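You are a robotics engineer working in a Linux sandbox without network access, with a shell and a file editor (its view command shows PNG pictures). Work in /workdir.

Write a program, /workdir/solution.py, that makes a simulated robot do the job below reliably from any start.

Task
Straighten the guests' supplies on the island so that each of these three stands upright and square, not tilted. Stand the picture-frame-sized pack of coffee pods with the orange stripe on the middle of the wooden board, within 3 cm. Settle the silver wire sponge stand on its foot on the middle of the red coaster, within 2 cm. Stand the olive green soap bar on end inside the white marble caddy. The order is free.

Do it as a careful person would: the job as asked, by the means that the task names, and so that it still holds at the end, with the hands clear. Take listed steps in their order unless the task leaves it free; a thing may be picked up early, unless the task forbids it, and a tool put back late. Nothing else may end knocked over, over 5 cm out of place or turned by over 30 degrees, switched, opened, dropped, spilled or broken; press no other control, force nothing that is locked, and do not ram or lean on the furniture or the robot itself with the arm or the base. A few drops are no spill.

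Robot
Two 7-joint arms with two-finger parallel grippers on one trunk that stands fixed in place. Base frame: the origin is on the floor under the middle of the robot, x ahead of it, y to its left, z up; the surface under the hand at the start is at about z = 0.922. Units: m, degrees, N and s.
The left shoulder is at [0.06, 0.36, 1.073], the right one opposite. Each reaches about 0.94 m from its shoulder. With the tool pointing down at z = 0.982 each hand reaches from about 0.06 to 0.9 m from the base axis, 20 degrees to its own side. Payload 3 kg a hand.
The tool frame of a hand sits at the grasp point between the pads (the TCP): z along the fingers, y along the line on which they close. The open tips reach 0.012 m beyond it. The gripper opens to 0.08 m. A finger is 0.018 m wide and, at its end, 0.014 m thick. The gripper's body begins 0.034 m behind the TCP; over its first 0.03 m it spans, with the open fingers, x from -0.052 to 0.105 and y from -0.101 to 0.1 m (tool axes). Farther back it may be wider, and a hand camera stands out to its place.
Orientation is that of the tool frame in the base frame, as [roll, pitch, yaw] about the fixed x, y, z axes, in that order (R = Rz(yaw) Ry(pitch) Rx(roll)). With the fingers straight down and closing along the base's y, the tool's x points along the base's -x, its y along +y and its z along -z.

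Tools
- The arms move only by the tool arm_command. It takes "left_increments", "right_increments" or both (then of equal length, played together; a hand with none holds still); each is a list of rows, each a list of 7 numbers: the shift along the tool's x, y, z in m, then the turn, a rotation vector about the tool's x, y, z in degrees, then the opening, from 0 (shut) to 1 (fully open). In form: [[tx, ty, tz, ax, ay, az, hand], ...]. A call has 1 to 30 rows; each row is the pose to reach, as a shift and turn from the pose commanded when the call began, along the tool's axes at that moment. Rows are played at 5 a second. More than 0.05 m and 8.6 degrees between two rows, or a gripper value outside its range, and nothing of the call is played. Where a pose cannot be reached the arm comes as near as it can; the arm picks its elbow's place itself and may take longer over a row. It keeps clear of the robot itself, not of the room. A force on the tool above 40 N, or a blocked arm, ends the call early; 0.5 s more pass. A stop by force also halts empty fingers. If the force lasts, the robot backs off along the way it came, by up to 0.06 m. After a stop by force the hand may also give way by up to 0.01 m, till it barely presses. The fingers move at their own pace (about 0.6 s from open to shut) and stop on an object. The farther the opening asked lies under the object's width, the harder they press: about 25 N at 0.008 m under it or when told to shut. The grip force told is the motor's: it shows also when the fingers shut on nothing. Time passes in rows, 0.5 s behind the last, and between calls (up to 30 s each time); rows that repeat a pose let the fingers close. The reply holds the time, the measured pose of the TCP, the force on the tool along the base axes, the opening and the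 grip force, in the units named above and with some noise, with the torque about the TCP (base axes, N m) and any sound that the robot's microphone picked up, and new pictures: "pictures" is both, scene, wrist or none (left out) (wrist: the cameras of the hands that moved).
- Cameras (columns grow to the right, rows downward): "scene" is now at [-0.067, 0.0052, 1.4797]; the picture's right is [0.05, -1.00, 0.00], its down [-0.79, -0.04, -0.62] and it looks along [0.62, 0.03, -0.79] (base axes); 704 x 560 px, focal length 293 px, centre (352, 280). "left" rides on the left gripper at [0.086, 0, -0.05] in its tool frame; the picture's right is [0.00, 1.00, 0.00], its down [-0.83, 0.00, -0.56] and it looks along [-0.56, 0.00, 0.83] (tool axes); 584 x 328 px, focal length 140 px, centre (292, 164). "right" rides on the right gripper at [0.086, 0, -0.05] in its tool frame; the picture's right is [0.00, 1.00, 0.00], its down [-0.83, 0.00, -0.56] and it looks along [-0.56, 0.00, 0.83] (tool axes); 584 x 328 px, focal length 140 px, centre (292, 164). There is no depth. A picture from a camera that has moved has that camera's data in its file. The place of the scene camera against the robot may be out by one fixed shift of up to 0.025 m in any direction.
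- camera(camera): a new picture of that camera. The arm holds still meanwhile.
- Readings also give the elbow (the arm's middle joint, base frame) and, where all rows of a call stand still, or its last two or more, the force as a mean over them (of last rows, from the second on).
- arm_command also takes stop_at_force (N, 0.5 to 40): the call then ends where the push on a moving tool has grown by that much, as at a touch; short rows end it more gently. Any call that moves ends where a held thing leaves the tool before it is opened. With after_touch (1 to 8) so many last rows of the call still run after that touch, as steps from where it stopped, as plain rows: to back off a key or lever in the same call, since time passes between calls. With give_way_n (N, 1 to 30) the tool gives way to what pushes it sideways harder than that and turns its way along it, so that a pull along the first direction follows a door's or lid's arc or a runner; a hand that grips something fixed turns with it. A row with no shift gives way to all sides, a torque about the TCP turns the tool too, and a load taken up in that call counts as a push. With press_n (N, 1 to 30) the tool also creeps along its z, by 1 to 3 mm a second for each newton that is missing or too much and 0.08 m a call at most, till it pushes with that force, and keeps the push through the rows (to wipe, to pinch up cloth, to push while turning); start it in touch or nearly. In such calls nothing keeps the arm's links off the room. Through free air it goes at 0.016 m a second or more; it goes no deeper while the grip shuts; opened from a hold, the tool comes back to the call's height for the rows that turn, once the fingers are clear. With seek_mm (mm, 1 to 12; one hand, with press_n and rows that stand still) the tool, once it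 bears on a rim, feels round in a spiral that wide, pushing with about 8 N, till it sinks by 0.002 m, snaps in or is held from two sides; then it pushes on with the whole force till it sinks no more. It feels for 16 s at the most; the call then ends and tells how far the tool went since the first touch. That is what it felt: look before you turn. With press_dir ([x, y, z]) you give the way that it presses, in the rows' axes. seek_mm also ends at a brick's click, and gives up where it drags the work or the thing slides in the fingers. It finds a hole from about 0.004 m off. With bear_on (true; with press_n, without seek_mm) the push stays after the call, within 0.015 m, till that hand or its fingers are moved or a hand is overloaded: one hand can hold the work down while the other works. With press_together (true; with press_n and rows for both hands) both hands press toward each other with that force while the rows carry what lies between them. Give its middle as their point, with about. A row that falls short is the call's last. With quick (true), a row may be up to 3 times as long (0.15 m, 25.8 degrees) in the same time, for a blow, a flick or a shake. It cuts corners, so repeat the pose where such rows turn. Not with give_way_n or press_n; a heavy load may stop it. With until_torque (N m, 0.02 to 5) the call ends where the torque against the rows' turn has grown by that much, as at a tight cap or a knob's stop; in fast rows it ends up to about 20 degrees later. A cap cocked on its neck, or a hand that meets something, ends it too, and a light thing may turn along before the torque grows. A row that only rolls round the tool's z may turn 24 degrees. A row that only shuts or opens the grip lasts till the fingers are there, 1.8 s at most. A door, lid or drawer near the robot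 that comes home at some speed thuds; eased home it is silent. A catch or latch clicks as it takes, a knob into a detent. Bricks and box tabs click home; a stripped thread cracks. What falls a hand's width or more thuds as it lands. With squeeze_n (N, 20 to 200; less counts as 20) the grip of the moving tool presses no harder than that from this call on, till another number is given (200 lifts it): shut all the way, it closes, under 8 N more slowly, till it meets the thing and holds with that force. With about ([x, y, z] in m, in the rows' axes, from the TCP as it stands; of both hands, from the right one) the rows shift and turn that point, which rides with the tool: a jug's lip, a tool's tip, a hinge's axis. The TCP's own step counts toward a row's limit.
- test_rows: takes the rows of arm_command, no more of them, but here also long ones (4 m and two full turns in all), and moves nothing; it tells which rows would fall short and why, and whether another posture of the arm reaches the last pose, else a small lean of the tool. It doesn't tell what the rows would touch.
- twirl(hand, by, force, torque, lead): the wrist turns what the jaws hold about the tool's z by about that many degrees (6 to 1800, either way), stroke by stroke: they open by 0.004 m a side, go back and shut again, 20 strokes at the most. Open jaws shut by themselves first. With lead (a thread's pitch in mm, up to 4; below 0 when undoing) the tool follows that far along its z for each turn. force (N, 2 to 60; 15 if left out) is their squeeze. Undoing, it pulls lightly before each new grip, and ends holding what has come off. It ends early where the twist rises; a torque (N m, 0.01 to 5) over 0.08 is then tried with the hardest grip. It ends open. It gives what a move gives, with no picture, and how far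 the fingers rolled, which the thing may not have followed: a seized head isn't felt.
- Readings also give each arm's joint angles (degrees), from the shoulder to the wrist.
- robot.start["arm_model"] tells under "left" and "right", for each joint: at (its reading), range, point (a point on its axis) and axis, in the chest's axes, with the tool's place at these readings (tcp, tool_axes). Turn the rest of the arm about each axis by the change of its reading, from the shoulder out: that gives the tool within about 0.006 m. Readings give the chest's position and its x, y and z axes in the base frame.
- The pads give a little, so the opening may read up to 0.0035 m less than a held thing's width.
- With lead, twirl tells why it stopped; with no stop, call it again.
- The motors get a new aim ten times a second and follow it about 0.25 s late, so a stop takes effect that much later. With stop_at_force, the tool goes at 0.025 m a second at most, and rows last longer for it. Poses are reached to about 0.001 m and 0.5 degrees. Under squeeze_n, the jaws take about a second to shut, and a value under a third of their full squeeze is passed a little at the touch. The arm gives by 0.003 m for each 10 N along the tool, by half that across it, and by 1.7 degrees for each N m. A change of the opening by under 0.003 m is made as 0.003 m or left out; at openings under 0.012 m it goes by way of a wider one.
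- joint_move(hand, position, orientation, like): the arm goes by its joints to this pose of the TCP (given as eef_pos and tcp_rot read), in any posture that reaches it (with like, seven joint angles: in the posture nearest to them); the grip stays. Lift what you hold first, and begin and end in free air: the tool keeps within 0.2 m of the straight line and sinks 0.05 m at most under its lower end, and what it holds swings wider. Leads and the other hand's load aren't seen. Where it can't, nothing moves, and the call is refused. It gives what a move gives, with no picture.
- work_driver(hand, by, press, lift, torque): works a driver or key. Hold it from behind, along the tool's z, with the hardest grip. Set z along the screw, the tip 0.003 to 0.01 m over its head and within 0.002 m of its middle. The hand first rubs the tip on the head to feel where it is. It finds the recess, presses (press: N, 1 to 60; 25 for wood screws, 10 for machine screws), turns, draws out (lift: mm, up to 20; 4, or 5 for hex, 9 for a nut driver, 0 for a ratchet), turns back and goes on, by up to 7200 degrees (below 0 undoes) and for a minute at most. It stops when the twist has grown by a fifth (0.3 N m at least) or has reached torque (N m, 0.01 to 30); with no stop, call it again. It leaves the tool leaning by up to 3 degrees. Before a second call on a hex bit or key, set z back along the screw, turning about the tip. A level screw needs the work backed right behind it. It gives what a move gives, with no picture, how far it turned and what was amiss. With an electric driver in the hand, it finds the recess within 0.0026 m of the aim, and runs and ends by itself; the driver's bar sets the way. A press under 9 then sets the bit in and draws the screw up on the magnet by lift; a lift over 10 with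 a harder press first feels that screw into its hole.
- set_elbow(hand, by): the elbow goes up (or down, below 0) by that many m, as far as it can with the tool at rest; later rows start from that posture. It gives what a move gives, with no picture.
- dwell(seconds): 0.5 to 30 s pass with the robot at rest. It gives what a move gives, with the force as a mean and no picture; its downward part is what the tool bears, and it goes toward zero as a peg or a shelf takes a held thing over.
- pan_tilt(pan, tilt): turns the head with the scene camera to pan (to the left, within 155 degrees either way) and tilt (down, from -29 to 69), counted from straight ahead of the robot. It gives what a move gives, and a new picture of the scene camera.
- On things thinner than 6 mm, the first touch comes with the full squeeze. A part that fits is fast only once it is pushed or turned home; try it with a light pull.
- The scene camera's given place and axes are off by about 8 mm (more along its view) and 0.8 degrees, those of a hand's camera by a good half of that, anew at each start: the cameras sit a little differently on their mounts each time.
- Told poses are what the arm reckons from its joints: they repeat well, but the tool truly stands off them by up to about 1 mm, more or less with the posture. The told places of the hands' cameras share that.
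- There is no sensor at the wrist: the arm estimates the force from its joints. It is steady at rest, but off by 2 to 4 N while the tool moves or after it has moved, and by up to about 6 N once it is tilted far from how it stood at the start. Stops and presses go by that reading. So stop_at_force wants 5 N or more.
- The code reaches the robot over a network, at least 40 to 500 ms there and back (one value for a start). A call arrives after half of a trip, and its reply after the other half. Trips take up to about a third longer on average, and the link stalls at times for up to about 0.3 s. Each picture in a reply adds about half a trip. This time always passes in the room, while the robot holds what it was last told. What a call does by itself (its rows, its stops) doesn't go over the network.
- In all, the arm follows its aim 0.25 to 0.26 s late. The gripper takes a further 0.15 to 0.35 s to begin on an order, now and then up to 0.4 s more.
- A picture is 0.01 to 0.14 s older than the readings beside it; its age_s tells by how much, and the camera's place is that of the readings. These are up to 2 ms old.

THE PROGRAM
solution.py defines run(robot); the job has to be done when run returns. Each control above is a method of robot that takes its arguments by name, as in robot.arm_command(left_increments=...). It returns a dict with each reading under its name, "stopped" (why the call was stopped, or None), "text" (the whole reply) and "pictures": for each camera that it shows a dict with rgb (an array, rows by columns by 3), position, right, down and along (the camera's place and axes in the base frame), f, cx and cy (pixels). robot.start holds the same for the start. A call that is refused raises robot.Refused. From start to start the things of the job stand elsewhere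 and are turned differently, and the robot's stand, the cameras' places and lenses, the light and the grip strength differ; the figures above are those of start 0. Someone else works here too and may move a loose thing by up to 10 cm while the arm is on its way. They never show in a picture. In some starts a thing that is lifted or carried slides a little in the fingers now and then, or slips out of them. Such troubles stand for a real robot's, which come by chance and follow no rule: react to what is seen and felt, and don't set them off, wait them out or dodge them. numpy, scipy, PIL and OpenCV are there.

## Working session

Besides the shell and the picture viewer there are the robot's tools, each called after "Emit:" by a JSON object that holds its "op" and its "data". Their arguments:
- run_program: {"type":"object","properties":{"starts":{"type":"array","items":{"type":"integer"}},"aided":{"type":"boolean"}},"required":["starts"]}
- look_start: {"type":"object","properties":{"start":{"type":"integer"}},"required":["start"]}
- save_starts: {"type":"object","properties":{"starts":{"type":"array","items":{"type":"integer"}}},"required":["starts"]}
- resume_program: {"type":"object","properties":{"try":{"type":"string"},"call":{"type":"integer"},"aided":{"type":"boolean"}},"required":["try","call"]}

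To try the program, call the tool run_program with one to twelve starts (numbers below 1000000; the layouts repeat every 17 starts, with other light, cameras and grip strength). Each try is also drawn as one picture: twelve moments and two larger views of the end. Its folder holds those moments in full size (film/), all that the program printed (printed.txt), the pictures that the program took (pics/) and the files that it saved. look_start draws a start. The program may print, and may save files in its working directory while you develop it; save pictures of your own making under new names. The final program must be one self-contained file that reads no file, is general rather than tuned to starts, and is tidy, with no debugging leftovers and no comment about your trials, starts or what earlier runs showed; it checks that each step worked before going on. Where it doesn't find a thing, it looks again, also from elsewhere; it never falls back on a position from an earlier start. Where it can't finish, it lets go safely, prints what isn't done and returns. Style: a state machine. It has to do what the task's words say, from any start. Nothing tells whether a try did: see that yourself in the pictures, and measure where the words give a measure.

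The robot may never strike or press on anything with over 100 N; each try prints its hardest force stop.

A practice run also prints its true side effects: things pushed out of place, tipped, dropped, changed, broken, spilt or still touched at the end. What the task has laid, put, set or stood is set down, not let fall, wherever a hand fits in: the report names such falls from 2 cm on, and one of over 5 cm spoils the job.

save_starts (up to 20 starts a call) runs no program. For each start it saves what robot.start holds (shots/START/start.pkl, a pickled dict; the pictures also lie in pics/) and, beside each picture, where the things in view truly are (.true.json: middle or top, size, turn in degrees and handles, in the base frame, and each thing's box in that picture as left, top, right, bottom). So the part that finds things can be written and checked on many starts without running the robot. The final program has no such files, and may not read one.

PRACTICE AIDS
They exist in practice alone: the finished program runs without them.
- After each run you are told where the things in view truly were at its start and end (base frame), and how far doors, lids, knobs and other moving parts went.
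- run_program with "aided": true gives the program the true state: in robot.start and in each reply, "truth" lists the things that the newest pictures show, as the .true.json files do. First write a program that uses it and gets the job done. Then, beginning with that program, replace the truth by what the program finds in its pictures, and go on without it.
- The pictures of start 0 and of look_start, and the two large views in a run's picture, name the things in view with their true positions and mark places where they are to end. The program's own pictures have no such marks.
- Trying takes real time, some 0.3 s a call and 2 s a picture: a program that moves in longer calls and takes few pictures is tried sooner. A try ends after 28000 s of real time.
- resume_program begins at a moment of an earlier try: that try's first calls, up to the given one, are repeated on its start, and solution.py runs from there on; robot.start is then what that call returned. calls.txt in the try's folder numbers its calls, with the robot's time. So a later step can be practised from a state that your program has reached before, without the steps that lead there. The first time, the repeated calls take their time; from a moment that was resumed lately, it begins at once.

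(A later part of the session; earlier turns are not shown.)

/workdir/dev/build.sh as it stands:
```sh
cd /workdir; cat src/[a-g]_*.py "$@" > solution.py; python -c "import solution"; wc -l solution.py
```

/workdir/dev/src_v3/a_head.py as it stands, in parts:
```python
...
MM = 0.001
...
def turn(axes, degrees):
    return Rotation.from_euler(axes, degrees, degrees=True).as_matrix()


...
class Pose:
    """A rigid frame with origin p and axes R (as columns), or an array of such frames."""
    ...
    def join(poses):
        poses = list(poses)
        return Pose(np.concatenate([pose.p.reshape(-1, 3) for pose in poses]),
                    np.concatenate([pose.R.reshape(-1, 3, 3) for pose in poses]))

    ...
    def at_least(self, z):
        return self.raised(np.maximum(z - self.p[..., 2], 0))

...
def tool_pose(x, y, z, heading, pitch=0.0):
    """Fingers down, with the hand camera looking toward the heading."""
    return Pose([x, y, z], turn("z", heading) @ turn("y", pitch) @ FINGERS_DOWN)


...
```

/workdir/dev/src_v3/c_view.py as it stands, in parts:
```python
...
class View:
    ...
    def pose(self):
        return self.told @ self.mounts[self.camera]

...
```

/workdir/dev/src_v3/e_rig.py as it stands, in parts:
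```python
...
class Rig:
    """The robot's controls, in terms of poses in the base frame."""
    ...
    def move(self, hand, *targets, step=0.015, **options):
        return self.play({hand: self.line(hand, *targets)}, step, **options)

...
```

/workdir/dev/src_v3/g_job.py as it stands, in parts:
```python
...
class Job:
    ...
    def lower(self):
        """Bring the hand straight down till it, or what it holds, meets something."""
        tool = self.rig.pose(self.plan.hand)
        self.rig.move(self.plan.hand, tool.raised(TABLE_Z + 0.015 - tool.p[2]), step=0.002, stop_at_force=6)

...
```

Emit:
{"op": "run_program", "data": {"starts": [3060,3061,3062,3063,3064,3065,3066,3067,3068]}}

```text
start 3060: the program ran to its end; ended at 294 s after 115 calls; force stops 0; side effects: none; picture: runs/029_start3060/film.png
truly, at the start (base frame, m): pack of refillable pods middle [0.319, -0.012, 1.004], turned -90.0 degrees; serving board top [0.527, -0.179, 0.944], turned -90.0 degrees; wire sponge stand middle [0.342, -0.143, 1.014], turned -13.0 degrees; silicone coaster middle [0.274, 0.117, 0.924], turned -32.0 degrees; olive soap bar middle [0.369, 0.342, 0.968], turned -136.0 degrees; marble caddy well top [0.647, 0.091, 0.929], turned -90.0 degrees; bottle stopper middle [0.661, 0.143, 0.983], turned -96.0 degrees; wooden board middle [0.527, -0.179, 0.933], turned -90.0 degrees; bottle stopper middle [0.63, 0.112, 0.975], turned -96.0 degrees; marble caddy middle [0.647, 0.091, 0.985], turned -90.0 degrees; sprung end of the white-tipped tension rod middle [0.592, -0.419, 0.885], slid to -0.0 (shut 0.0, open 0.05); sprung end of the grey-tipped tension rod middle [0.35, 0.467, 0.93], slid to -0.0 (shut 0.0, open 0.05); hand towel middle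 [0.789, 0.399, 0.928], its own corners [[0.701, 0.117, 0.925], [0.704, 0.117, 0.931], [0.707, 0.674, 0.931], [0.705, 0.676, 0.925]], 53% lying open; white-tipped tension rod middle [0.403, -0.419, 0.885], turned 0.0 degrees
truly, at the end (base frame, m): pack of refillable pods middle [0.53, -0.178, 1.026], turned -90.0 degrees; serving board top [0.527, -0.179, 0.944], turned -90.0 degrees; wire sponge stand middle [0.27, 0.128, 1.019], turned -32.0 degrees; silicone coaster middle [0.274, 0.117, 0.924], turned -32.0 degrees; olive soap bar middle [0.648, 0.064, 0.975], turned -179.0 degrees; sprung end of the grey-tipped tension rod middle [0.35, 0.467, 0.93], slid to -0.0 (shut 0.0, open 0.05); wooden board middle [0.527, -0.179, 0.933], turned -90.0 degrees; white-tipped tension rod middle [0.403, -0.419, 0.885], turned 0.0 degrees; hand towel middle [0.575, 0.598, 0.933], its own corners [[0.487, 0.46, 0.925], [0.494, 0.457, 0.93], [0.501, 0.459, 0.936], [0.488, 0.475, 0.941]], 26% lying open; grey-tipped tension rod middle [0.35, 0.655, 0.93], turned -90.0 degrees; sprung end of the white-tipped tension rod middle [0.592, -0.419, 0.885], slid to -0.0 (shut 0.0, open 0.05)
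truly, parts that move: sprung end of the white-tipped tension rod slides from 0 (shut) to 50 (open) mm: -0 at the start, -0 to -0 on the way, -0 at the end; sprung end of the grey-tipped tension rod slides from 0 (shut) to 50 (open) mm: -0 at the start, -0 to -0 on the way, -0 at the end; right island drawer slides from 0 (shut) to 300 (open) mm: 0 at the start, 0 to 0 on the way, 0 at the end; left island drawer slides from 0 (shut) to 300 (open) mm: 0 at the start, 0 to 0 on the way, 0 at the end

start 3061: the program ran to its end; ended at 239 s after 113 calls; force stops 0; side effects: none; picture: runs/029_start3061/film.png
truly, at the start (base frame, m): pack of refillable pods middle [0.391, 0.196, 1.004], turned -90.0 degrees; serving board top [0.556, -0.135, 0.944], turned -174.0 degrees; wire sponge stand middle [0.306, 0.118, 1.014], turned 6.0 degrees; silicone coaster middle [0.301, 0.35, 0.924], turned -142.0 degrees; olive soap bar middle [0.441, 0.299, 0.968], turned -166.0 degrees; marble caddy well top [0.647, 0.141, 0.929], turned -90.0 degrees; marble caddy middle [0.647, 0.141, 0.985], turned -90.0 degrees; bottle stopper middle [0.63, 0.162, 0.975], turned -96.0 degrees; wooden board middle [0.556, -0.135, 0.933], turned -174.0 degrees; bottle stopper middle [0.661, 0.193, 0.983], turned -96.0 degrees; sprung end of the grey-tipped tension rod middle [0.35, 0.517, 0.93], slid to -0.0 (shut 0.0, open 0.05); hand towel middle [0.575, 0.648, 0.933], its own corners [[0.487, 0.51, 0.925], [0.494, 0.507, 0.93], [0.501, 0.509, 0.936], [0.488, 0.525, 0.941]], 26% lying open; hand towel middle [0.789, 0.449, 0.928], its own corners [[0.701, 0.167, 0.925], [0.704, 0.167, 0.931], [0.707, 0.724, 0.931], [0.705, 0.726, 0.925]], 53% lying open
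truly, at the end (base frame, m): pack of refillable pods middle [0.556, -0.135, 1.026], turned -84.0 degrees; serving board top [0.556, -0.135, 0.944], turned -174.0 degrees; wire sponge stand middle [0.301, 0.365, 1.019], turned -53.0 degrees; silicone coaster middle [0.301, 0.35, 0.924], turned -142.0 degrees; olive soap bar middle [0.647, 0.115, 0.975], turned -180.0 degrees; sprung end of the grey-tipped tension rod middle [0.35, 0.517, 0.93], slid to -0.0 (shut 0.0, open 0.05); white-tipped tension rod middle [0.403, -0.369, 0.885], turned 0.0 degrees; wooden board middle [0.556, -0.135, 0.933], turned -174.0 degrees; sprung end of the white-tipped tension rod middle [0.592, -0.369, 0.885], slid to -0.0 (shut 0.0, open 0.05); bottle stopper middle [0.661, 0.193, 0.983], turned -96.0 degrees; bottle stopper middle [0.63, 0.162, 0.975], turned -96.0 degrees; hand towel middle [0.575, 0.648, 0.933], its own corners [[0.487, 0.51, 0.925], [0.494, 0.507, 0.93], [0.501, 0.509, 0.936], [0.488, 0.525, 0.941]], 26% lying open
truly, parts that move: sprung end of the grey-tipped tension rod slides from 0 (shut) to 50 (open) mm: -0 at the start, -0 to -0 on the way, -0 at the end; sprung end of the white-tipped tension rod slides from 0 (shut) to 50 (open) mm: -0 at the start, -0 to -0 on the way, -0 at the end; right island drawer slides from 0 (shut) to 300 (open) mm: 0 at the start, 0 to 0 on the way, 0 at the end; left island drawer slides from 0 (shut) to 300 (open) mm: 0 at the start, 0 to 0 on the way, 0 at the end

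start 3062: the program ran to its end; ended at 365 s after 176 calls; force stops 0; side effects: none; picture: runs/029_start3062/film.png
truly, at the start (base frame, m): pack of refillable pods middle [0.49, 0.071, 1.004], turned -90.0 degrees; serving board top [0.426, -0.209, 0.944], turned -90.0 degrees; wire sponge stand middle [0.236, -0.187, 1.014], turned -132.0 degrees; silicone coaster middle [0.37, 0.06, 0.924], turned -35.0 degrees; olive soap bar middle [0.187, 0.18, 0.968], turned -96.0 degrees; marble caddy well top [0.596, 0.041, 0.929], turned -90.0 degrees; wooden board middle [0.426, -0.209, 0.933], turned -90.0 degrees; bottle stopper middle [0.61, 0.093, 0.983], turned -96.0 degrees; bottle stopper middle [0.579, 0.062, 0.975], turned -96.0 degrees; marble caddy middle [0.596, 0.041, 0.985], turned -90.0 degrees; hand towel middle [0.739, 0.349, 0.928], its own corners [[0.651, 0.067, 0.925], [0.654, 0.067, 0.931], [0.657, 0.624, 0.931], [0.654, 0.627, 0.925]], 53% lying open; sprung end of the white-tipped tension rod middle [0.542, -0.469, 0.885], slid to -0.0 (shut 0.0, open 0.05); white-tipped tension rod middle [0.353, -0.469, 0.885], turned 0.0 degrees; hand towel middle [0.525, 0.549, 0.933], its own corners [[0.436, 0.41, 0.925], [0.444, 0.407, 0.93], [0.451, 0.409, 0.936], [0.438, 0.425, 0.941]], 26% lying open
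truly, at the end (base frame, m): pack of refillable pods middle [0.427, -0.208, 1.026], turned -90.0 degrees; serving board top [0.426, -0.209, 0.944], turned -90.0 degrees; wire sponge stand middle [0.382, 0.064, 1.019], turned -125.0 degrees; silicone coaster middle [0.37, 0.06, 0.924], turned -35.0 degrees; olive soap bar middle [0.596, 0.015, 0.975], turned -180.0 degrees; wooden board middle [0.426, -0.209, 0.933], turned -90.0 degrees; sprung end of the grey-tipped tension rod middle [0.3, 0.417, 0.93], slid to -0.0 (shut 0.0, open 0.05); hand towel middle [0.525, 0.549, 0.933], its own corners [[0.436, 0.41, 0.925], [0.444, 0.407, 0.93], [0.451, 0.409, 0.936], [0.438, 0.425, 0.941]], 26% lying open; grey-tipped tension rod middle [0.3, 0.605, 0.93], turned -90.0 degrees; white-tipped tension rod middle [0.353, -0.469, 0.885], turned 0.0 degrees; sprung end of the white-tipped tension rod middle [0.542, -0.469, 0.885], slid to -0.0 (shut 0.0, open 0.05)
truly, parts that move: sprung end of the white-tipped tension rod slides from 0 (shut) to 50 (open) mm: -0 at the start, -0 to -0 on the way, -0 at the end; sprung end of the grey-tipped tension rod slides from 0 (shut) to 50 (open) mm: -0 at the start, -0 to -0 on the way, -0 at the end; left island drawer slides from 0 (shut) to 300 (open) mm: 0 at the start, 0 to 0 on the way, 0 at the end; right island drawer slides from 0 (shut) to 300 (open) mm: 0 at the start, 0 to 0 on the way, 0 at the end

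start 3063: the program ran to its end; ended at 274 s after 118 calls; force stops 0; side effects: none; picture: runs/029_start3063/film.png
truly, at the start (base frame, m): pack of refillable pods middle [0.474, 0.159, 1.004], turned -90.0 degrees; serving board top [0.481, -0.258, 0.944], turned -175.0 degrees; wire sponge stand middle [0.27, 0.075, 1.014], turned 39.0 degrees; silicone coaster middle [0.28, 0.251, 0.924], turned 85.0 degrees; olive soap bar middle [0.581, 0.372, 0.968], turned 171.0 degrees; marble caddy well top [0.597, 0.091, 0.929], turned -90.0 degrees; marble caddy middle [0.597, 0.091, 0.985], turned -90.0 degrees; wooden board middle [0.481, -0.258, 0.933], turned -175.0 degrees; bottle stopper middle [0.58, 0.112, 0.975], turned -96.0 degrees; bottle stopper middle [0.611, 0.143, 0.983], turned -96.0 degrees; sprung end of the grey-tipped tension rod middle [0.3, 0.467, 0.93], slid to -0.0 (shut 0.0, open 0.05); hand towel middle [0.525, 0.598, 0.933], its own corners [[0.437, 0.46, 0.925], [0.444, 0.457, 0.93], [0.451, 0.459, 0.936], [0.438, 0.475, 0.941]], 26% lying open; hand towel middle [0.739, 0.399, 0.928], its own corners [[0.651, 0.117, 0.925], [0.654, 0.117, 0.931], [0.657, 0.674, 0.931], [0.655, 0.676, 0.925]], 53% lying open
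truly, at the end (base frame, m): pack of refillable pods middle [0.481, -0.258, 1.026], turned -85.0 degrees; serving board top [0.481, -0.258, 0.944], turned -175.0 degrees; wire sponge stand middle [0.272, 0.26, 1.019], turned -7.0 degrees; silicone coaster middle [0.28, 0.251, 0.924], turned 85.0 degrees; olive soap bar middle [0.598, 0.063, 0.975], turned -180.0 degrees; wooden board middle [0.481, -0.258, 0.933], turned -175.0 degrees; sprung end of the grey-tipped tension rod middle [0.3, 0.467, 0.93], slid to -0.0 (shut 0.0, open 0.05); white-tipped tension rod middle [0.353, -0.419, 0.885], turned 0.0 degrees; hand towel middle [0.525, 0.598, 0.933], its own corners [[0.437, 0.46, 0.925], [0.444, 0.457, 0.93], [0.451, 0.459, 0.936], [0.438, 0.475, 0.941]], 26% lying open; sprung end of the white-tipped tension rod middle [0.542, -0.419, 0.885], slid to -0.0 (shut 0.0, open 0.05); bottle stopper middle [0.611, 0.143, 0.983], turned -96.0 degrees; grey-tipped tension rod middle [0.3, 0.655, 0.93], turned -90.0 degrees; bottle stopper middle [0.58, 0.112, 0.975], turned -96.0 degrees
truly, parts that move: sprung end of the grey-tipped tension rod slides from 0 (shut) to 50 (open) mm: -0 at the start, -0 to -0 on the way, -0 at the end; sprung end of the white-tipped tension rod slides from 0 (shut) to 50 (open) mm: -0 at the start, -0 to -0 on the way, -0 at the end; left island drawer slides from 0 (shut) to 300 (open) mm: 0 at the start, 0 to 0 on the way, 0 at the end; right island drawer slides from 0 (shut) to 300 (open) mm: 0 at the start, 0 to 0 on the way, 0 at the end

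start 3064: the program ran to its end; ended at 757 s after 311 calls; force stops 0; side effects: none; picture: runs/029_start3064/film.png
truly, at the start (base frame, m): pack of refillable pods middle [0.257, 0.123, 1.004], turned -90.0 degrees; serving board top [0.538, -0.26, 0.944], turned 88.0 degrees; wire sponge stand middle [0.308, -0.18, 1.014], turned -50.0 degrees; silicone coaster middle [0.343, 0.271, 0.924], turned -77.0 degrees; olive soap bar middle [0.39, 0.042, 0.968], turned -7.0 degrees; wooden board middle [0.538, -0.26, 0.933], turned 88.0 degrees; bottle stopper middle [0.661, 0.093, 0.983], turned -96.0 degrees; bottle stopper middle [0.63, 0.062, 0.975], turned -96.0 degrees; marble caddy middle [0.647, 0.041, 0.985], turned -90.0 degrees; sprung end of the grey-tipped tension rod middle [0.35, 0.417, 0.93], slid to -0.0 (shut 0.0, open 0.05); white-tipped tension rod middle [0.403, -0.469, 0.885], turned 0.0 degrees; sprung end of the white-tipped tension rod middle [0.592, -0.469, 0.885], slid to -0.0 (shut 0.0, open 0.05); hand towel middle [0.789, 0.349, 0.928], its own corners [[0.701, 0.067, 0.925], [0.704, 0.067, 0.931], [0.707, 0.624, 0.931], [0.705, 0.626, 0.925]], 53% lying open; hand towel middle [0.575, 0.548, 0.933], its own corners [[0.487, 0.41, 0.925], [0.494, 0.407, 0.93], [0.501, 0.409, 0.936], [0.488, 0.425, 0.941]], 26% lying open; right island drawer middle [0.381, -0.071, 0.784], slid to 0.0 (shut 0.0, open 0.3)
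truly, at the end (base frame, m): pack of refillable pods middle [0.536, -0.26, 1.026], turned -92.0 degrees; serving board top [0.538, -0.26, 0.944], turned 88.0 degrees; wire sponge stand middle [0.349, 0.282, 1.019], turned -79.0 degrees; silicone coaster middle [0.343, 0.271, 0.924], turned -77.0 degrees; olive soap bar middle [0.647, 0.014, 0.975], turned 180.0 degrees; sprung end of the grey-tipped tension rod middle [0.35, 0.417, 0.93], slid to -0.0 (shut 0.0, open 0.05); wooden board middle [0.538, -0.26, 0.933], turned 88.0 degrees; hand towel middle [0.575, 0.548, 0.933], its own corners [[0.487, 0.41, 0.925], [0.494, 0.407, 0.93], [0.501, 0.409, 0.936], [0.488, 0.425, 0.941]], 26% lying open; grey-tipped tension rod middle [0.35, 0.605, 0.93], turned -90.0 degrees; white-tipped tension rod middle [0.403, -0.469, 0.885], turned 0.0 degrees; sprung end of the white-tipped tension rod middle [0.592, -0.469, 0.885], slid to -0.0 (shut 0.0, open 0.05)
truly, parts that move: sprung end of the grey-tipped tension rod slides from 0 (shut) to 50 (open) mm: -0 at the start, -0 to -0 on the way, -0 at the end; sprung end of the white-tipped tension rod slides from 0 (shut) to 50 (open) mm: -0 at the start, -0 to -0 on the way, -0 at the end; right island drawer slides from 0 (shut) to 300 (open) mm: 0 at the start, 0 to 0 on the way, 0 at the end; left island drawer slides from 0 (shut) to 300 (open) mm: 0 at the start, 0 to 0 on the way, 0 at the end

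start 3065: the program ran to its end; ended at 248 s after 117 calls; force stops 0; side effects: none; picture: runs/029_start3065/film.png
truly, at the start (base frame, m): pack of refillable pods middle [0.295, 0.176, 1.004], turned -90.0 degrees; serving board top [0.476, -0.209, 0.944], turned -90.0 degrees; wire sponge stand middle [0.267, -0.165, 1.014], turned 67.0 degrees; silicone coaster middle [0.265, 0.045, 0.924], turned 144.0 degrees; olive soap bar middle [0.491, 0.362, 0.968], turned -151.0 degrees; marble caddy well top [0.647, 0.041, 0.929], turned -90.0 degrees; bottle stopper middle [0.661, 0.093, 0.983], turned -96.0 degrees; bottle stopper middle [0.63, 0.062, 0.975], turned -96.0 degrees; wooden board middle [0.476, -0.209, 0.933], turned -90.0 degrees; hand towel middle [0.789, 0.349, 0.928], its own corners [[0.701, 0.067, 0.925], [0.704, 0.067, 0.931], [0.707, 0.624, 0.931], [0.705, 0.626, 0.925]], 53% lying open; marble caddy middle [0.647, 0.041, 0.985], turned -90.0 degrees; sprung end of the grey-tipped tension rod middle [0.35, 0.417, 0.93], slid to -0.0 (shut 0.0, open 0.05); hand towel middle [0.575, 0.548, 0.933], its own corners [[0.487, 0.41, 0.925], [0.494, 0.407, 0.93], [0.501, 0.409, 0.936], [0.488, 0.425, 0.941]], 26% lying open
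truly, at the end (base frame, m): pack of refillable pods middle [0.477, -0.206, 1.026], turned -90.0 degrees; serving board top [0.476, -0.209, 0.944], turned -90.0 degrees; wire sponge stand middle [0.251, 0.042, 1.019], turned 53.0 degrees; silicone coaster middle [0.265, 0.045, 0.924], turned 144.0 degrees; olive soap bar middle [0.646, 0.013, 0.975], turned -180.0 degrees; sprung end of the grey-tipped tension rod middle [0.35, 0.417, 0.93], slid to -0.0 (shut 0.0, open 0.05); wooden board middle [0.476, -0.209, 0.933], turned -90.0 degrees; hand towel middle [0.575, 0.548, 0.933], its own corners [[0.487, 0.41, 0.925], [0.494, 0.407, 0.93], [0.501, 0.409, 0.936], [0.488, 0.425, 0.941]], 26% lying open; grey-tipped tension rod middle [0.35, 0.605, 0.93], turned -90.0 degrees; white-tipped tension rod middle [0.403, -0.469, 0.885], turned 0.0 degrees; sprung end of the white-tipped tension rod middle [0.592, -0.469, 0.885], slid to -0.0 (shut 0.0, open 0.05)
truly, parts that move: sprung end of the grey-tipped tension rod slides from 0 (shut) to 50 (open) mm: -0 at the start, -0 to -0 on the way, -0 at the end; sprung end of the white-tipped tension rod slides from 0 (shut) to 50 (open) mm: -0 at the start, -0 to -0 on the way, -0 at the end; left island drawer slides from 0 (shut) to 300 (open) mm: 0 at the start, 0 to 0 on the way, 0 at the end; right island drawer slides from 0 (shut) to 300 (open) mm: 0 at the start, 0 to 0 on the way, 0 at the end

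start 3066: the program ran to its end; ended at 392 s after 152 calls; force stops 0; side effects: none; picture: runs/029_start3066/film.png
truly, at the start (base frame, m): pack of refillable pods middle [0.48, 0.255, 1.004], turned -90.0 degrees; serving board top [0.484, -0.187, 0.944], turned -84.0 degrees; wire sponge stand middle [0.247, -0.15, 1.014], turned -175.0 degrees; silicone coaster middle [0.312, 0.076, 0.924], turned 103.0 degrees; olive soap bar middle [0.352, 0.326, 0.968], turned 101.0 degrees; marble caddy well top [0.597, 0.091, 0.929], turned -90.0 degrees; wooden board middle [0.484, -0.187, 0.933], turned -84.0 degrees; sprung end of the grey-tipped tension rod middle [0.3, 0.467, 0.93], slid to -0.0 (shut 0.0, open 0.05); bottle stopper middle [0.611, 0.143, 0.983], turned -96.0 degrees; bottle stopper middle [0.58, 0.112, 0.975], turned -96.0 degrees; marble caddy middle [0.597, 0.091, 0.985], turned -90.0 degrees; hand towel middle [0.525, 0.598, 0.933], its own corners [[0.437, 0.46, 0.925], [0.444, 0.457, 0.93], [0.451, 0.459, 0.936], [0.438, 0.475, 0.941]], 26% lying open; hand towel middle [0.739, 0.399, 0.928], its own corners [[0.651, 0.117, 0.925], [0.654, 0.117, 0.931], [0.657, 0.674, 0.931], [0.655, 0.676, 0.925]], 53% lying open
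truly, at the end (base frame, m): pack of refillable pods middle [0.484, -0.187, 1.026], turned -84.0 degrees; serving board top [0.484, -0.187, 0.944], turned -84.0 degrees; wire sponge stand middle [0.322, 0.07, 1.019], turned -167.0 degrees; silicone coaster middle [0.312, 0.076, 0.924], turned 103.0 degrees; olive soap bar middle [0.598, 0.063, 0.975], turned 180.0 degrees; sprung end of the grey-tipped tension rod middle [0.3, 0.467, 0.93], slid to -0.0 (shut 0.0, open 0.05); wooden board middle [0.484, -0.187, 0.933], turned -84.0 degrees; white-tipped tension rod middle [0.353, -0.419, 0.885], turned 0.0 degrees; hand towel middle [0.525, 0.598, 0.933], its own corners [[0.437, 0.46, 0.925], [0.444, 0.457, 0.93], [0.451, 0.459, 0.936], [0.438, 0.475, 0.941]], 26% lying open; sprung end of the white-tipped tension rod middle [0.542, -0.419, 0.885], slid to -0.0 (shut 0.0, open 0.05); bottle stopper middle [0.611, 0.143, 0.983], turned -96.0 degrees; grey-tipped tension rod middle [0.3, 0.655, 0.93], turned -90.0 degrees
truly, parts that move: sprung end of the grey-tipped tension rod slides from 0 (shut) to 50 (open) mm: -0 at the start, -0 to -0 on the way, -0 at the end; sprung end of the white-tipped tension rod slides from 0 (shut) to 50 (open) mm: -0 at the start, -0 to -0 on the way, -0 at the end; right island drawer slides from 0 (shut) to 300 (open) mm: 0 at the start, 0 to 0 on the way, 0 at the end; left island drawer slides from 0 (shut) to 300 (open) mm: 0 at the start, 0 to 0 on the way, 0 at the end

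start 3067: the program ran to its end; ended at 393 s after 175 calls; force stops 0; side effects: pod pack tipped; picture: runs/029_start3067/film.png
truly, at the start (base frame, m): pack of refillable pods middle [0.357, 0.13, 1.004], turned -90.0 degrees; serving board top [0.437, -0.201, 0.944], turned 93.0 degrees; wire sponge stand middle [0.215, 0.072, 1.014], turned 51.0 degrees; silicone coaster middle [0.271, 0.191, 0.924], turned 157.0 degrees; olive soap bar middle [0.549, 0.378, 0.968], turned 142.0 degrees; marble caddy well top [0.597, 0.091, 0.929], turned -90.0 degrees; hand towel middle [0.525, 0.598, 0.933], its own corners [[0.437, 0.46, 0.925], [0.444, 0.457, 0.93], [0.451, 0.459, 0.936], [0.438, 0.475, 0.941]], 26% lying open; marble caddy middle [0.597, 0.091, 0.985], turned -90.0 degrees; sprung end of the grey-tipped tension rod middle [0.3, 0.467, 0.93], slid to -0.0 (shut 0.0, open 0.05); bottle stopper middle [0.58, 0.112, 0.975], turned -96.0 degrees; bottle stopper middle [0.611, 0.143, 0.983], turned -96.0 degrees; hand towel middle [0.739, 0.399, 0.928], its own corners [[0.651, 0.117, 0.925], [0.654, 0.117, 0.931], [0.657, 0.674, 0.931], [0.655, 0.676, 0.925]], 53% lying open; wooden board middle [0.437, -0.201, 0.933], turned 93.0 degrees; grey-tipped tension rod middle [0.3, 0.655, 0.93], turned -90.0 degrees
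truly, at the end (base frame, m): pack of refillable pods middle [0.545, -0.176, 0.97], turned -89.0 degrees; serving board top [0.437, -0.201, 0.944], turned 93.0 degrees; wire sponge stand middle [0.278, 0.18, 1.019], turned 155.0 degrees; silicone coaster middle [0.271, 0.191, 0.924], turned 157.0 degrees; olive soap bar middle [0.597, 0.063, 0.975], turned -178.0 degrees; wooden board middle [0.437, -0.201, 0.933], turned 93.0 degrees; sprung end of the grey-tipped tension rod middle [0.3, 0.467, 0.93], slid to -0.0 (shut 0.0, open 0.05); white-tipped tension rod middle [0.353, -0.419, 0.885], turned 0.0 degrees; hand towel middle [0.525, 0.598, 0.933], its own corners [[0.437, 0.46, 0.925], [0.444, 0.457, 0.93], [0.451, 0.459, 0.936], [0.438, 0.475, 0.941]], 26% lying open; sprung end of the white-tipped tension rod middle [0.542, -0.419, 0.885], slid to -0.0 (shut 0.0, open 0.05); bottle stopper middle [0.611, 0.143, 0.983], turned -96.0 degrees; grey-tipped tension rod middle [0.3, 0.655, 0.93], turned -90.0 degrees
truly, parts that move: sprung end of the grey-tipped tension rod slides from 0 (shut) to 50 (open) mm: -0 at the start, -0 to -0 on the way, -0 at the end; sprung end of the white-tipped tension rod slides from 0 (shut) to 50 (open) mm: -0 at the start, -0 to -0 on the way, -0 at the end; left island drawer slides from 0 (shut) to 300 (open) mm: 0 at the start, 0 to 0 on the way, 0 at the end; right island drawer slides from 0 (shut) to 300 (open) mm: 0 at the start, 0 to 0 on the way, 0 at the end
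Not done: the pack of pods does not stand at its place (wooden board).

start 3068: the program ran to its end; ended at 441 s after 202 calls; force stops 0; side effects: none; picture: runs/029_start3068/film.png
truly, at the start (base frame, m): pack of refillable pods middle [0.408, 0.143, 1.004], turned -90.0 degrees; serving board top [0.76, -0.238, 0.944], turned 174.0 degrees; wire sponge stand middle [0.373, -0.128, 1.014], turned -135.0 degrees; silicone coaster middle [0.319, 0.065, 0.924], turned -162.0 degrees; olive soap bar middle [0.331, 0.271, 0.968], turned 47.0 degrees; marble caddy well top [0.696, -0.009, 0.929], turned -90.0 degrees; sprung end of the grey-tipped tension rod middle [0.4, 0.367, 0.93], slid to -0.0 (shut 0.0, open 0.05); hand towel middle [0.625, 0.498, 0.933], its own corners [[0.537, 0.36, 0.925], [0.544, 0.357, 0.93], [0.551, 0.359, 0.936], [0.538, 0.375, 0.941]], 26% lying open; grey-tipped tension rod middle [0.4, 0.555, 0.93], turned -90.0 degrees; wooden board middle [0.76, -0.238, 0.933], turned 174.0 degrees; bottle stopper middle [0.711, 0.043, 0.983], turned -96.0 degrees; bottle stopper middle [0.679, 0.012, 0.975], turned -96.0 degrees; marble caddy middle [0.696, -0.009, 0.985], turned -90.0 degrees; hand towel middle [0.839, 0.299, 0.928], its own corners [[0.751, 0.017, 0.925], [0.754, 0.017, 0.931], [0.757, 0.574, 0.931], [0.755, 0.576, 0.925]], 53% lying open; left island drawer middle [0.431, 0.438, 0.784], slid to 0.0 (shut 0.0, open 0.3)
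truly, at the end (base frame, m): pack of refillable pods middle [0.76, -0.237, 1.026], turned -96.0 degrees; serving board top [0.76, -0.238, 0.944], turned 174.0 degrees; wire sponge stand middle [0.33, 0.058, 1.019], turned -162.0 degrees; silicone coaster middle [0.319, 0.065, 0.924], turned -162.0 degrees; olive soap bar middle [0.699, -0.037, 0.975], turned 1.0 degrees; sprung end of the grey-tipped tension rod middle [0.4, 0.367, 0.93], slid to -0.0 (shut 0.0, open 0.05); grey-tipped tension rod middle [0.4, 0.555, 0.93], turned -90.0 degrees; hand towel middle [0.625, 0.498, 0.933], its own corners [[0.537, 0.36, 0.925], [0.544, 0.357, 0.93], [0.551, 0.359, 0.936], [0.538, 0.375, 0.941]], 26% lying open; white-tipped tension rod middle [0.453, -0.519, 0.885], turned 0.0 degrees
truly, parts that move: sprung end of the grey-tipped tension rod slides from 0 (shut) to 50 (open) mm: -0 at the start, -0 to -0 on the way, -0 at the end; left island drawer slides from 0 (shut) to 300 (open) mm: 0 at the start, 0 to 0 on the way, 0 at the end; right island drawer slides from 0 (shut) to 300 (open) mm: 0 at the start, 0 to 0 on the way, 0 at the end; sprung end of the white-tipped tension rod slides from 0 (shut) to 50 (open) mm: -0 at the start, -0 to -0 on the way, -0 at the end
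```

View /workdir/runs/029_start3067/film.png

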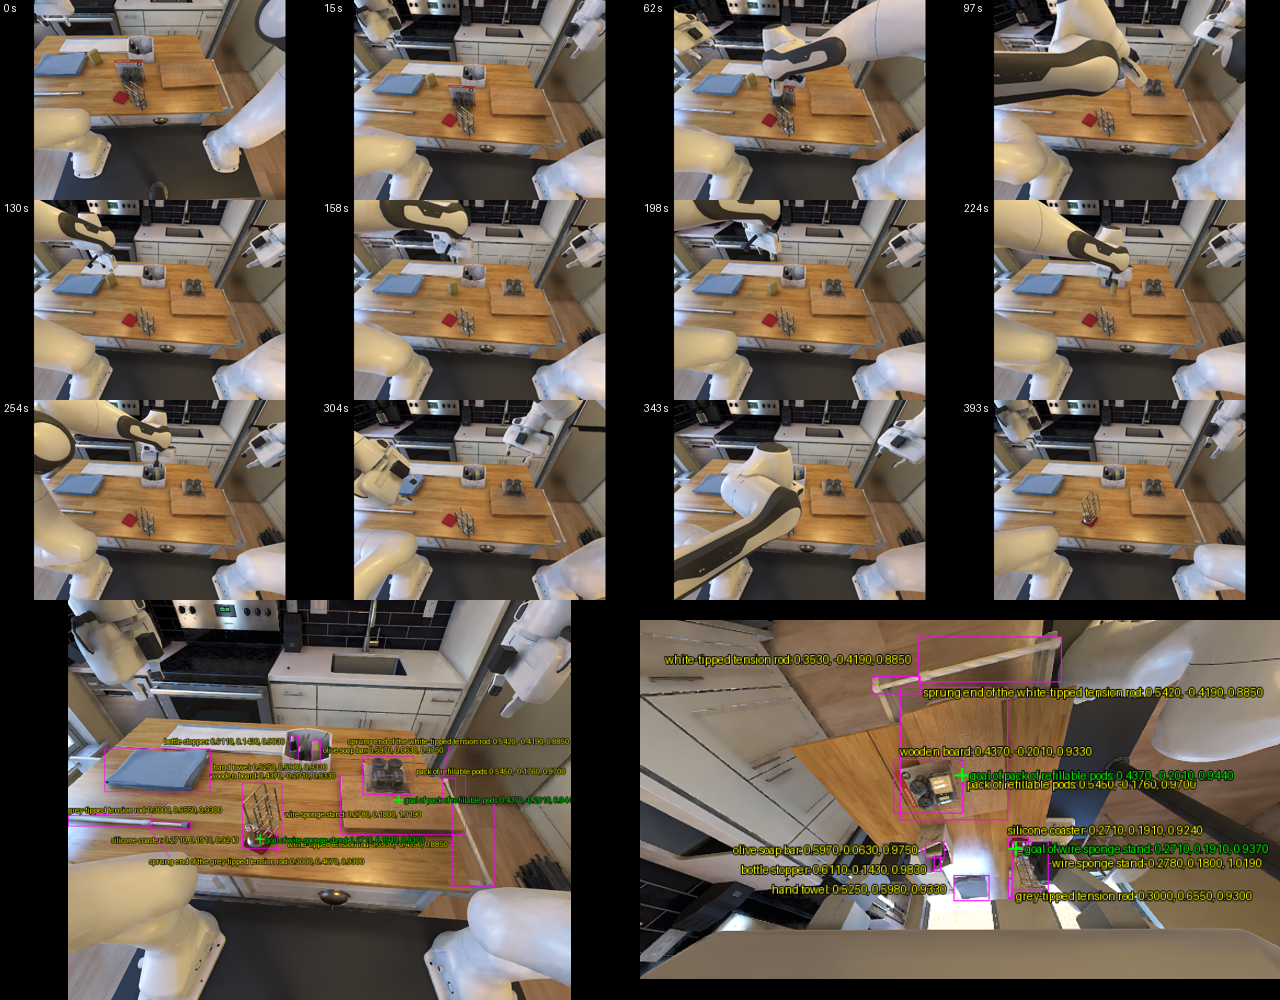

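```bash
cd /workdir && python dev/pat.py '029_*'; cat dev/pat.py | head -20; cat runs/029_start3067/printed.txt
```

```text
029_start3060 115 searches at calls [] 
029_start3061 113 searches at calls [] 
029_start3062 176 searches at calls [67, 114, 129] pL1h1h1L2L1L1L3L6L3j1L1L1L8h1h1L2L1L1L2L2L5L3L1h1h1L2L1h1h1L2L1L1L3L6L2h1h1L
029_start3063 118 searches at calls [] 
029_start3064 311 searches at calls [41, 71, 103, 138] pL1h1h1L2L1L1L2L8h1h1L2L1L1L8h1h1L1j2L1L1L8h1h1L2L1L1L2L8h1h1L3L1L1L4L6L3L1L1L3L6L3L1L1L8j1h1h1L2L1L1L2L2L5L3L1L1L3L6L2h1j1h1L
029_start3065 117 searches at calls [] 
029_start3066 152 searches at calls [95, 105] pL1h1h1L2L1L1L3L6L3L1L1L3L2L5L3L1L1L5h1h1L1h1h1L2L1L1L2L6L3h1h1L
029_start3067 175 searches at calls [36, 67, 128] pL1h1h1L2L1L1L8h1h1L2L1L1L9h1h1L2L1L1L2L2L5L3L1L1L7h1h1L2L1L1L3L6L2h1h1L
029_start3068 202 searches at calls [37, 98, 129] pL2h1h1L2L1L1L8h1h1L2L1L1L3L6L3j1L1L1L8h1h1L2L1L1L9h1h1L2L1L1L2L5L3L1L1L2L6L2h1h1L
import sys,glob,re
for d in sorted(glob.glob('runs/'+sys.argv[1])):
    s=''.join(l.split()[3][0] for l in open(d+'/calls.txt'))
    seeks=[m.start()+1 for m in re.finditer(r'(?<=a)cca+cca+ccc',s)][1:-1]
    print(d[5:],len(s),'searches at calls',seeks, re.sub('a+',lambda m:str(len(m[0])),s).replace('ccc','L').replace('cc','h') if len(s)>125 else '')
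Not done: the pack of pods does not stand at its place (wooden board).
```

```bash
cd /workdir && sed -n 24,46p runs/029_start3067/calls.txt | tr '\n' ';'; python - <<'E'
import cv2,glob,numpy as np,json
d='/workdir/runs/029_start3067'
s=''.join(l.split()[3][0] for l in open(d+'/calls.txt'))
pics=[p for p in sorted(glob.glob(d+'/pics/*.png')) if '/000_' not in p]; at=dict(zip([i+1 for i,c in enumerate(s) if c in 'pc'],pics))
ims=[]
for k,p in at.items():
    if 25<=k<=44:
        im=cv2.imread(p); im=cv2.resize(im[150:350,250:520],(440,326)) if 'scene' in p else im[:326,72:512].copy(); cv2.putText(im,f'{k} '+p[-9:-4],(3,14),0,.5,(0,255,255),1); ims.append(im)
ims=ims[1:10]
cv2.imwrite('/workdir/dev/a.png',np.vstack([np.hstack(ims[i:i+3]) for i in range(0,9,3)]))
E
```

```text
24 61.8 s arm_command;25 63.9 s camera;26 64.0 s camera;27 64.2 s camera;28 70.0 s arm_command;29 74.0 s arm_command;30 77.5 s arm_command;31 78.7 s arm_command;32 81.0 s arm_command;33 83.0 s arm_command;34 87.4 s arm_command;35 91.3 s arm_command;36 91.4 s camera;37 91.6 s camera;38 94.0 s arm_command;39 94.0 s camera;40 94.2 s camera;41 96.6 s arm_command;42 96.7 s camera;43 96.8 s camera;44 97.0 s camera;45 120.0 s arm_command;46 123.8 s arm_command;
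```

View /workdir/dev/a.png

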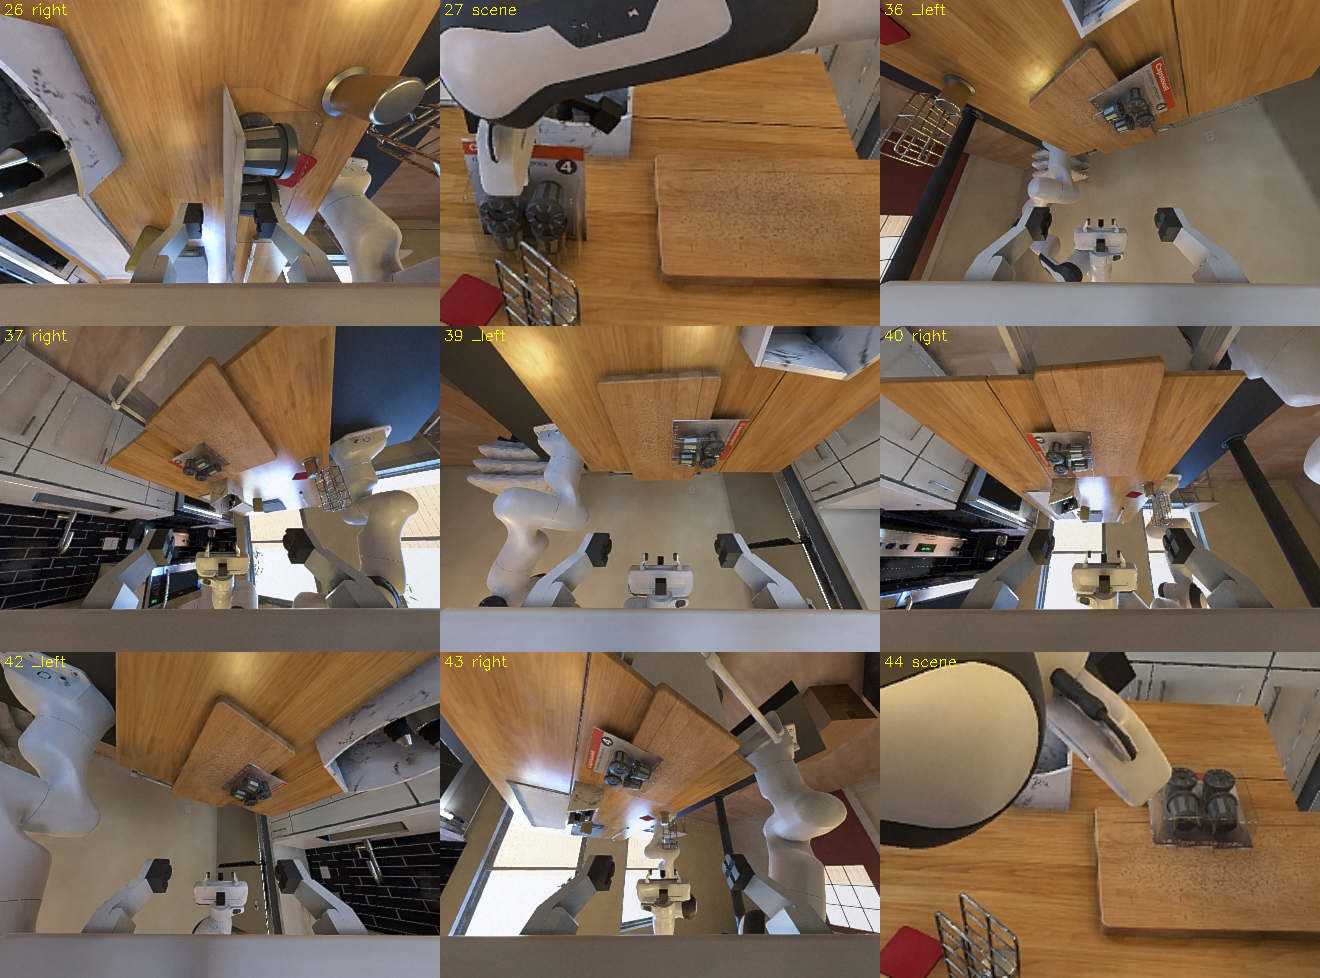

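```bash
cd /workdir && cat > solution.py <<'E'
def run(robot):
    s=robot.start
    print(s['stopped'], s['right_eef_pos'], s['right_opening'], [l for l in s['text'].split('\n') if 'sound' in l.lower() or 'hear' in l.lower()])
    for c in ('right','scene','right'):
        r=robot.camera(camera=c)
        print([(t['centre'],t['tilt']) for t in r['truth'] if 'pack' in t['name']])
    robot.dwell(seconds=2)
    print([(t['centre'],t['tilt']) for t in robot.camera(camera='right')['truth'] if 'pack' in t['name']])
E
```

```text
(no output)
```

Emit:
{"op": "resume_program", "data": {"try": "029_start3067", "call": 30, "aided": true}}

```text
start 3067: the program ran to its end; ended at 81 s after 5 calls; force stops 0; side effects: pod pack tipped; picture: runs/030_start3067/film.png
truly, at the start (base frame, m): pack of refillable pods middle [0.357, 0.13, 1.004], turned -90.0 degrees; serving board top [0.437, -0.201, 0.944], turned 93.0 degrees; wire sponge stand middle [0.215, 0.072, 1.014], turned 51.0 degrees; silicone coaster middle [0.271, 0.191, 0.924], turned 157.0 degrees; olive soap bar middle [0.549, 0.378, 0.968], turned 142.0 degrees; marble caddy well top [0.597, 0.091, 0.929], turned -90.0 degrees; hand towel middle [0.525, 0.598, 0.933], its own corners [[0.437, 0.46, 0.925], [0.444, 0.457, 0.93], [0.451, 0.459, 0.936], [0.438, 0.475, 0.941]], 26% lying open; marble caddy middle [0.597, 0.091, 0.985], turned -90.0 degrees; sprung end of the grey-tipped tension rod middle [0.3, 0.467, 0.93], slid to -0.0 (shut 0.0, open 0.05); bottle stopper middle [0.58, 0.112, 0.975], turned -96.0 degrees; bottle stopper middle [0.611, 0.143, 0.983], turned -96.0 degrees; hand towel middle [0.739, 0.399, 0.928], its own corners [[0.651, 0.117, 0.925], [0.654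, 0.117, 0.931], [0.657, 0.674, 0.931], [0.655, 0.676, 0.925]], 53% lying open; wooden board middle [0.437, -0.201, 0.933], turned 93.0 degrees; grey-tipped tension rod middle [0.3, 0.655, 0.93], turned -90.0 degrees
truly, at the end (base frame, m): pack of refillable pods middle [0.545, -0.176, 0.97], turned -89.0 degrees; serving board top [0.437, -0.201, 0.944], turned 93.0 degrees; wire sponge stand middle [0.215, 0.072, 1.014], turned 51.0 degrees; silicone coaster middle [0.271, 0.191, 0.924], turned 157.0 degrees; olive soap bar middle [0.549, 0.378, 0.968], turned 142.0 degrees; wooden board middle [0.437, -0.201, 0.933], turned 93.0 degrees; hand towel middle [0.525, 0.598, 0.933], its own corners [[0.437, 0.46, 0.925], [0.444, 0.457, 0.93], [0.451, 0.459, 0.936], [0.438, 0.475, 0.941]], 26% lying open; sprung end of the grey-tipped tension rod middle [0.3, 0.467, 0.93], slid to -0.0 (shut 0.0, open 0.05); sprung end of the white-tipped tension rod middle [0.542, -0.419, 0.885], slid to -0.0 (shut 0.0, open 0.05); white-tipped tension rod middle [0.353, -0.419, 0.885], turned 0.0 degrees; grey-tipped tension rod middle [0.3, 0.655, 0.93], turned -90.0 degrees; marble caddy middle [0.597, 0.091, 0.985], turned -90.0 degrees; bottle stopper middle [0.58, 0.112, 0.975], turned -96.0 degrees; bottle stopper middle [0.611, 0.143, 0.983], turned -96.0 degrees; right island drawer middle [0.331, -0.021, 0.784], slid to 0.0 (shut 0.0, open 0.3); hand towel middle [0.739, 0.399, 0.928], its own corners [[0.651, 0.117, 0.925], [0.654, 0.117, 0.931], [0.657, 0.674, 0.931], [0.655, 0.676, 0.925]], 53% lying open
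truly, parts that move: sprung end of the grey-tipped tension rod slides from 0 (shut) to 50 (open) mm: -0 at the start, -0 to -0 on the way, -0 at the end; sprung end of the white-tipped tension rod slides from 0 (shut) to 50 (open) mm: -0 at the start, -0 to -0 on the way, -0 at the end; left island drawer slides from 0 (shut) to 300 (open) mm: 0 at the start, 0 to 0 on the way, 0 at the end; right island drawer slides from 0 (shut) to 300 (open) mm: 0 at the start, 0 to 0 on the way, 0 at the end
stopped in row 16 (right hand): the held thing left the tool; the commanded pose is now the measured one [0.4603, -0.1968, 1.1297] 0.0 []
[([0.55, -0.175, 0.969], 101)]
[([0.545, -0.176, 0.97], 90)]
[([0.545, -0.176, 0.97], 90)]
[([0.545, -0.176, 0.97], 90)]
```

```bash
cd /workdir && cat > dev/probe.py <<'E'

def run(robot):
    rig=Rig(robot); rig.asked_gap['right']=0
    ims=[]
    c=np.array([.53,-.176,.97])
    for x,y,z,h,p in ((.53,-.20,1.03,90,0),(.50,-.176,1.03,0,0),(.53,-.27,1.0,90,-35),(.43,-.176,1.0,0,-35)):
        rig.move('right',rig.pose('right').at_least(1.08),tool_pose(x,y,1.08,h,p),tool_pose(x,y,z,h,p),step=.03)
        ims.append(robot.camera(camera='right')['pictures']['right']['rgb'])
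    # pack frame -> base
    P=Pose((.545,-.176,.970),turn('z',-89)@turn('x',-90))@Pose((0,0,-.082))
    rig.move('right',rig.pose('right').at_least(1.05))
    out=[]
    for x,z,h in ((0,62,90),(28,35,90),(45,62,0),(55,62,0),(62,62,0),(68,62,0),(74,62,0),(66,35,0),(72,35,0),(0,0,90),(0,-6,90),(60,0,90)):
        p=P(np.array([x,0,z])*MM)
        rig.move('right',tool_pose(p[0],p[1],1.02,h+1),step=.02)
        rig.move('right',tool_pose(p[0],p[1],.95,h+1),step=.002,stop_at_force=5)
        out.append((x,z,h,round(1e3*(rig.pose('right').p[2]-.012-.944))))
        rig.move('right',rig.pose('right').at_least(1.02),step=.02)
        t=[t for t in robot.camera(camera='right')['truth'] if 'pack' in t['name']][0]
        P=Pose(t['centre'],turn('z',t['yaw'])@turn('x',-90))@Pose((0,0,-.082)); out.append(tuple(t['centre'][:2]))
    print(out,t['size'])
    cv2.imwrite('close.png',np.vstack([np.hstack([cv2.resize(np.ascontiguousarray(i[:280,112:472]),None,fx=2,fy=2,interpolation=cv2.INTER_CUBIC) for i in ims[k:k+2]]) for k in (0,2)])[...,::-1])
E
sh dev/build.sh dev/probe.py
```

```text
1585 solution.py
```

Emit:
{"op": "resume_program", "data": {"try": "029_start3067", "call": 30, "aided": true}}

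```text
start 3067: the program ran to its end; ended at 148 s after 57 calls; force stops 16, the hardest at 83 N; side effects: sponge stand tipped; pod pack is still touched; sponge stand is still touched; picture: runs/031_start3067/film.png
truly, at the start (base frame, m): pack of refillable pods middle [0.357, 0.13, 1.004], turned -90.0 degrees; serving board top [0.437, -0.201, 0.944], turned 93.0 degrees; wire sponge stand middle [0.215, 0.072, 1.014], turned 51.0 degrees; silicone coaster middle [0.271, 0.191, 0.924], turned 157.0 degrees; olive soap bar middle [0.549, 0.378, 0.968], turned 142.0 degrees; marble caddy well top [0.597, 0.091, 0.929], turned -90.0 degrees; hand towel middle [0.525, 0.598, 0.933], its own corners [[0.437, 0.46, 0.925], [0.444, 0.457, 0.93], [0.451, 0.459, 0.936], [0.438, 0.475, 0.941]], 26% lying open; marble caddy middle [0.597, 0.091, 0.985], turned -90.0 degrees; sprung end of the grey-tipped tension rod middle [0.3, 0.467, 0.93], slid to -0.0 (shut 0.0, open 0.05); bottle stopper middle [0.58, 0.112, 0.975], turned -96.0 degrees; bottle stopper middle [0.611, 0.143, 0.983], turned -96.0 degrees; hand towel middle [0.739, 0.399, 0.928], its own corners [[0.651, 0.117, 0.925], [0.654, 0.117, 0.931], [0.657, 0.674, 0.931], [0.655, 0.676, 0.925]], 53% lying open; wooden board middle [0.437, -0.201, 0.933], turned 93.0 degrees; grey-tipped tension rod middle [0.3, 0.655, 0.93], turned -90.0 degrees
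truly, at the end (base frame, m): pack of refillable pods middle [0.26, 0.013, 1.004], turned -108.0 degrees; serving board top [0.437, -0.201, 0.944], turned 93.0 degrees; wire sponge stand middle [-0.01, 0.172, 0.761], turned 61.0 degrees; silicone coaster middle [0.271, 0.191, 0.924], turned 157.0 degrees; olive soap bar middle [0.549, 0.378, 0.968], turned 142.0 degrees; marble caddy well top [0.597, 0.091, 0.929], turned -90.0 degrees; right island drawer middle [0.331, -0.021, 0.784], slid to 0.0 (shut 0.0, open 0.3); wooden board middle [0.437, -0.201, 0.933], turned 93.0 degrees; hand towel middle [0.525, 0.598, 0.933], its own corners [[0.437, 0.46, 0.925], [0.444, 0.457, 0.93], [0.451, 0.459, 0.936], [0.438, 0.475, 0.941]], 26% lying open; sprung end of the grey-tipped tension rod middle [0.3, 0.467, 0.93], slid to -0.0 (shut 0.0, open 0.05); bottle stopper middle [0.58, 0.112, 0.975], turned -96.0 degrees; marble caddy middle [0.597, 0.091, 0.985], turned -90.0 degrees; grey-tipped tension rod middle [0.3, 0.655, 0.93], turned -90.0 degrees; bottle stopper middle [0.611, 0.143, 0.983], turned -96.0 degrees; hand towel middle [0.739, 0.399, 0.928], its own corners [[0.651, 0.117, 0.925], [0.654, 0.117, 0.931], [0.657, 0.674, 0.931], [0.655, 0.676, 0.925]], 53% lying open; left island drawer middle [0.331, 0.538, 0.784], slid to 0.0 (shut 0.0, open 0.3)
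truly, parts that move: sprung end of the grey-tipped tension rod slides from 0 (shut) to 50 (open) mm: -0 at the start, -0 to -0 on the way, -0 at the end; sprung end of the white-tipped tension rod slides from 0 (shut) to 50 (open) mm: -0 at the start, -0 to -0 on the way, -0 at the end; right island drawer slides from 0 (shut) to 300 (open) mm: 0 at the start, 0 to 0 on the way, 0 at the end; left island drawer slides from 0 (shut) to 300 (open) mm: 0 at the start, 0 to 0 on the way, 0 at the end
[(0, 62, 90, 134), (0.463, -0.159), (28, 35, 90, 135), (0.461, -0.158), (45, 62, 0, 129), (0.443, -0.144), (55, 62, 0, 127), (0.428, -0.133), (62, 62, 0, 127), (0.414, -0.123), (68, 62, 0, 127), (0.4, -0.112), (74, 62, 0, 127), (0.381, -0.098), (66, 35, 0, 127), (0.37, -0.083), (72, 35, 0, 127), (0.351, -0.056), (0, 0, 90, 127), (0.343, -0.025), (0, -6, 90, 126), (0.336, -0.016), (60, 0, 90, 104), (0.26, 0.013)] [0.138, 0.052, 0.164]
```

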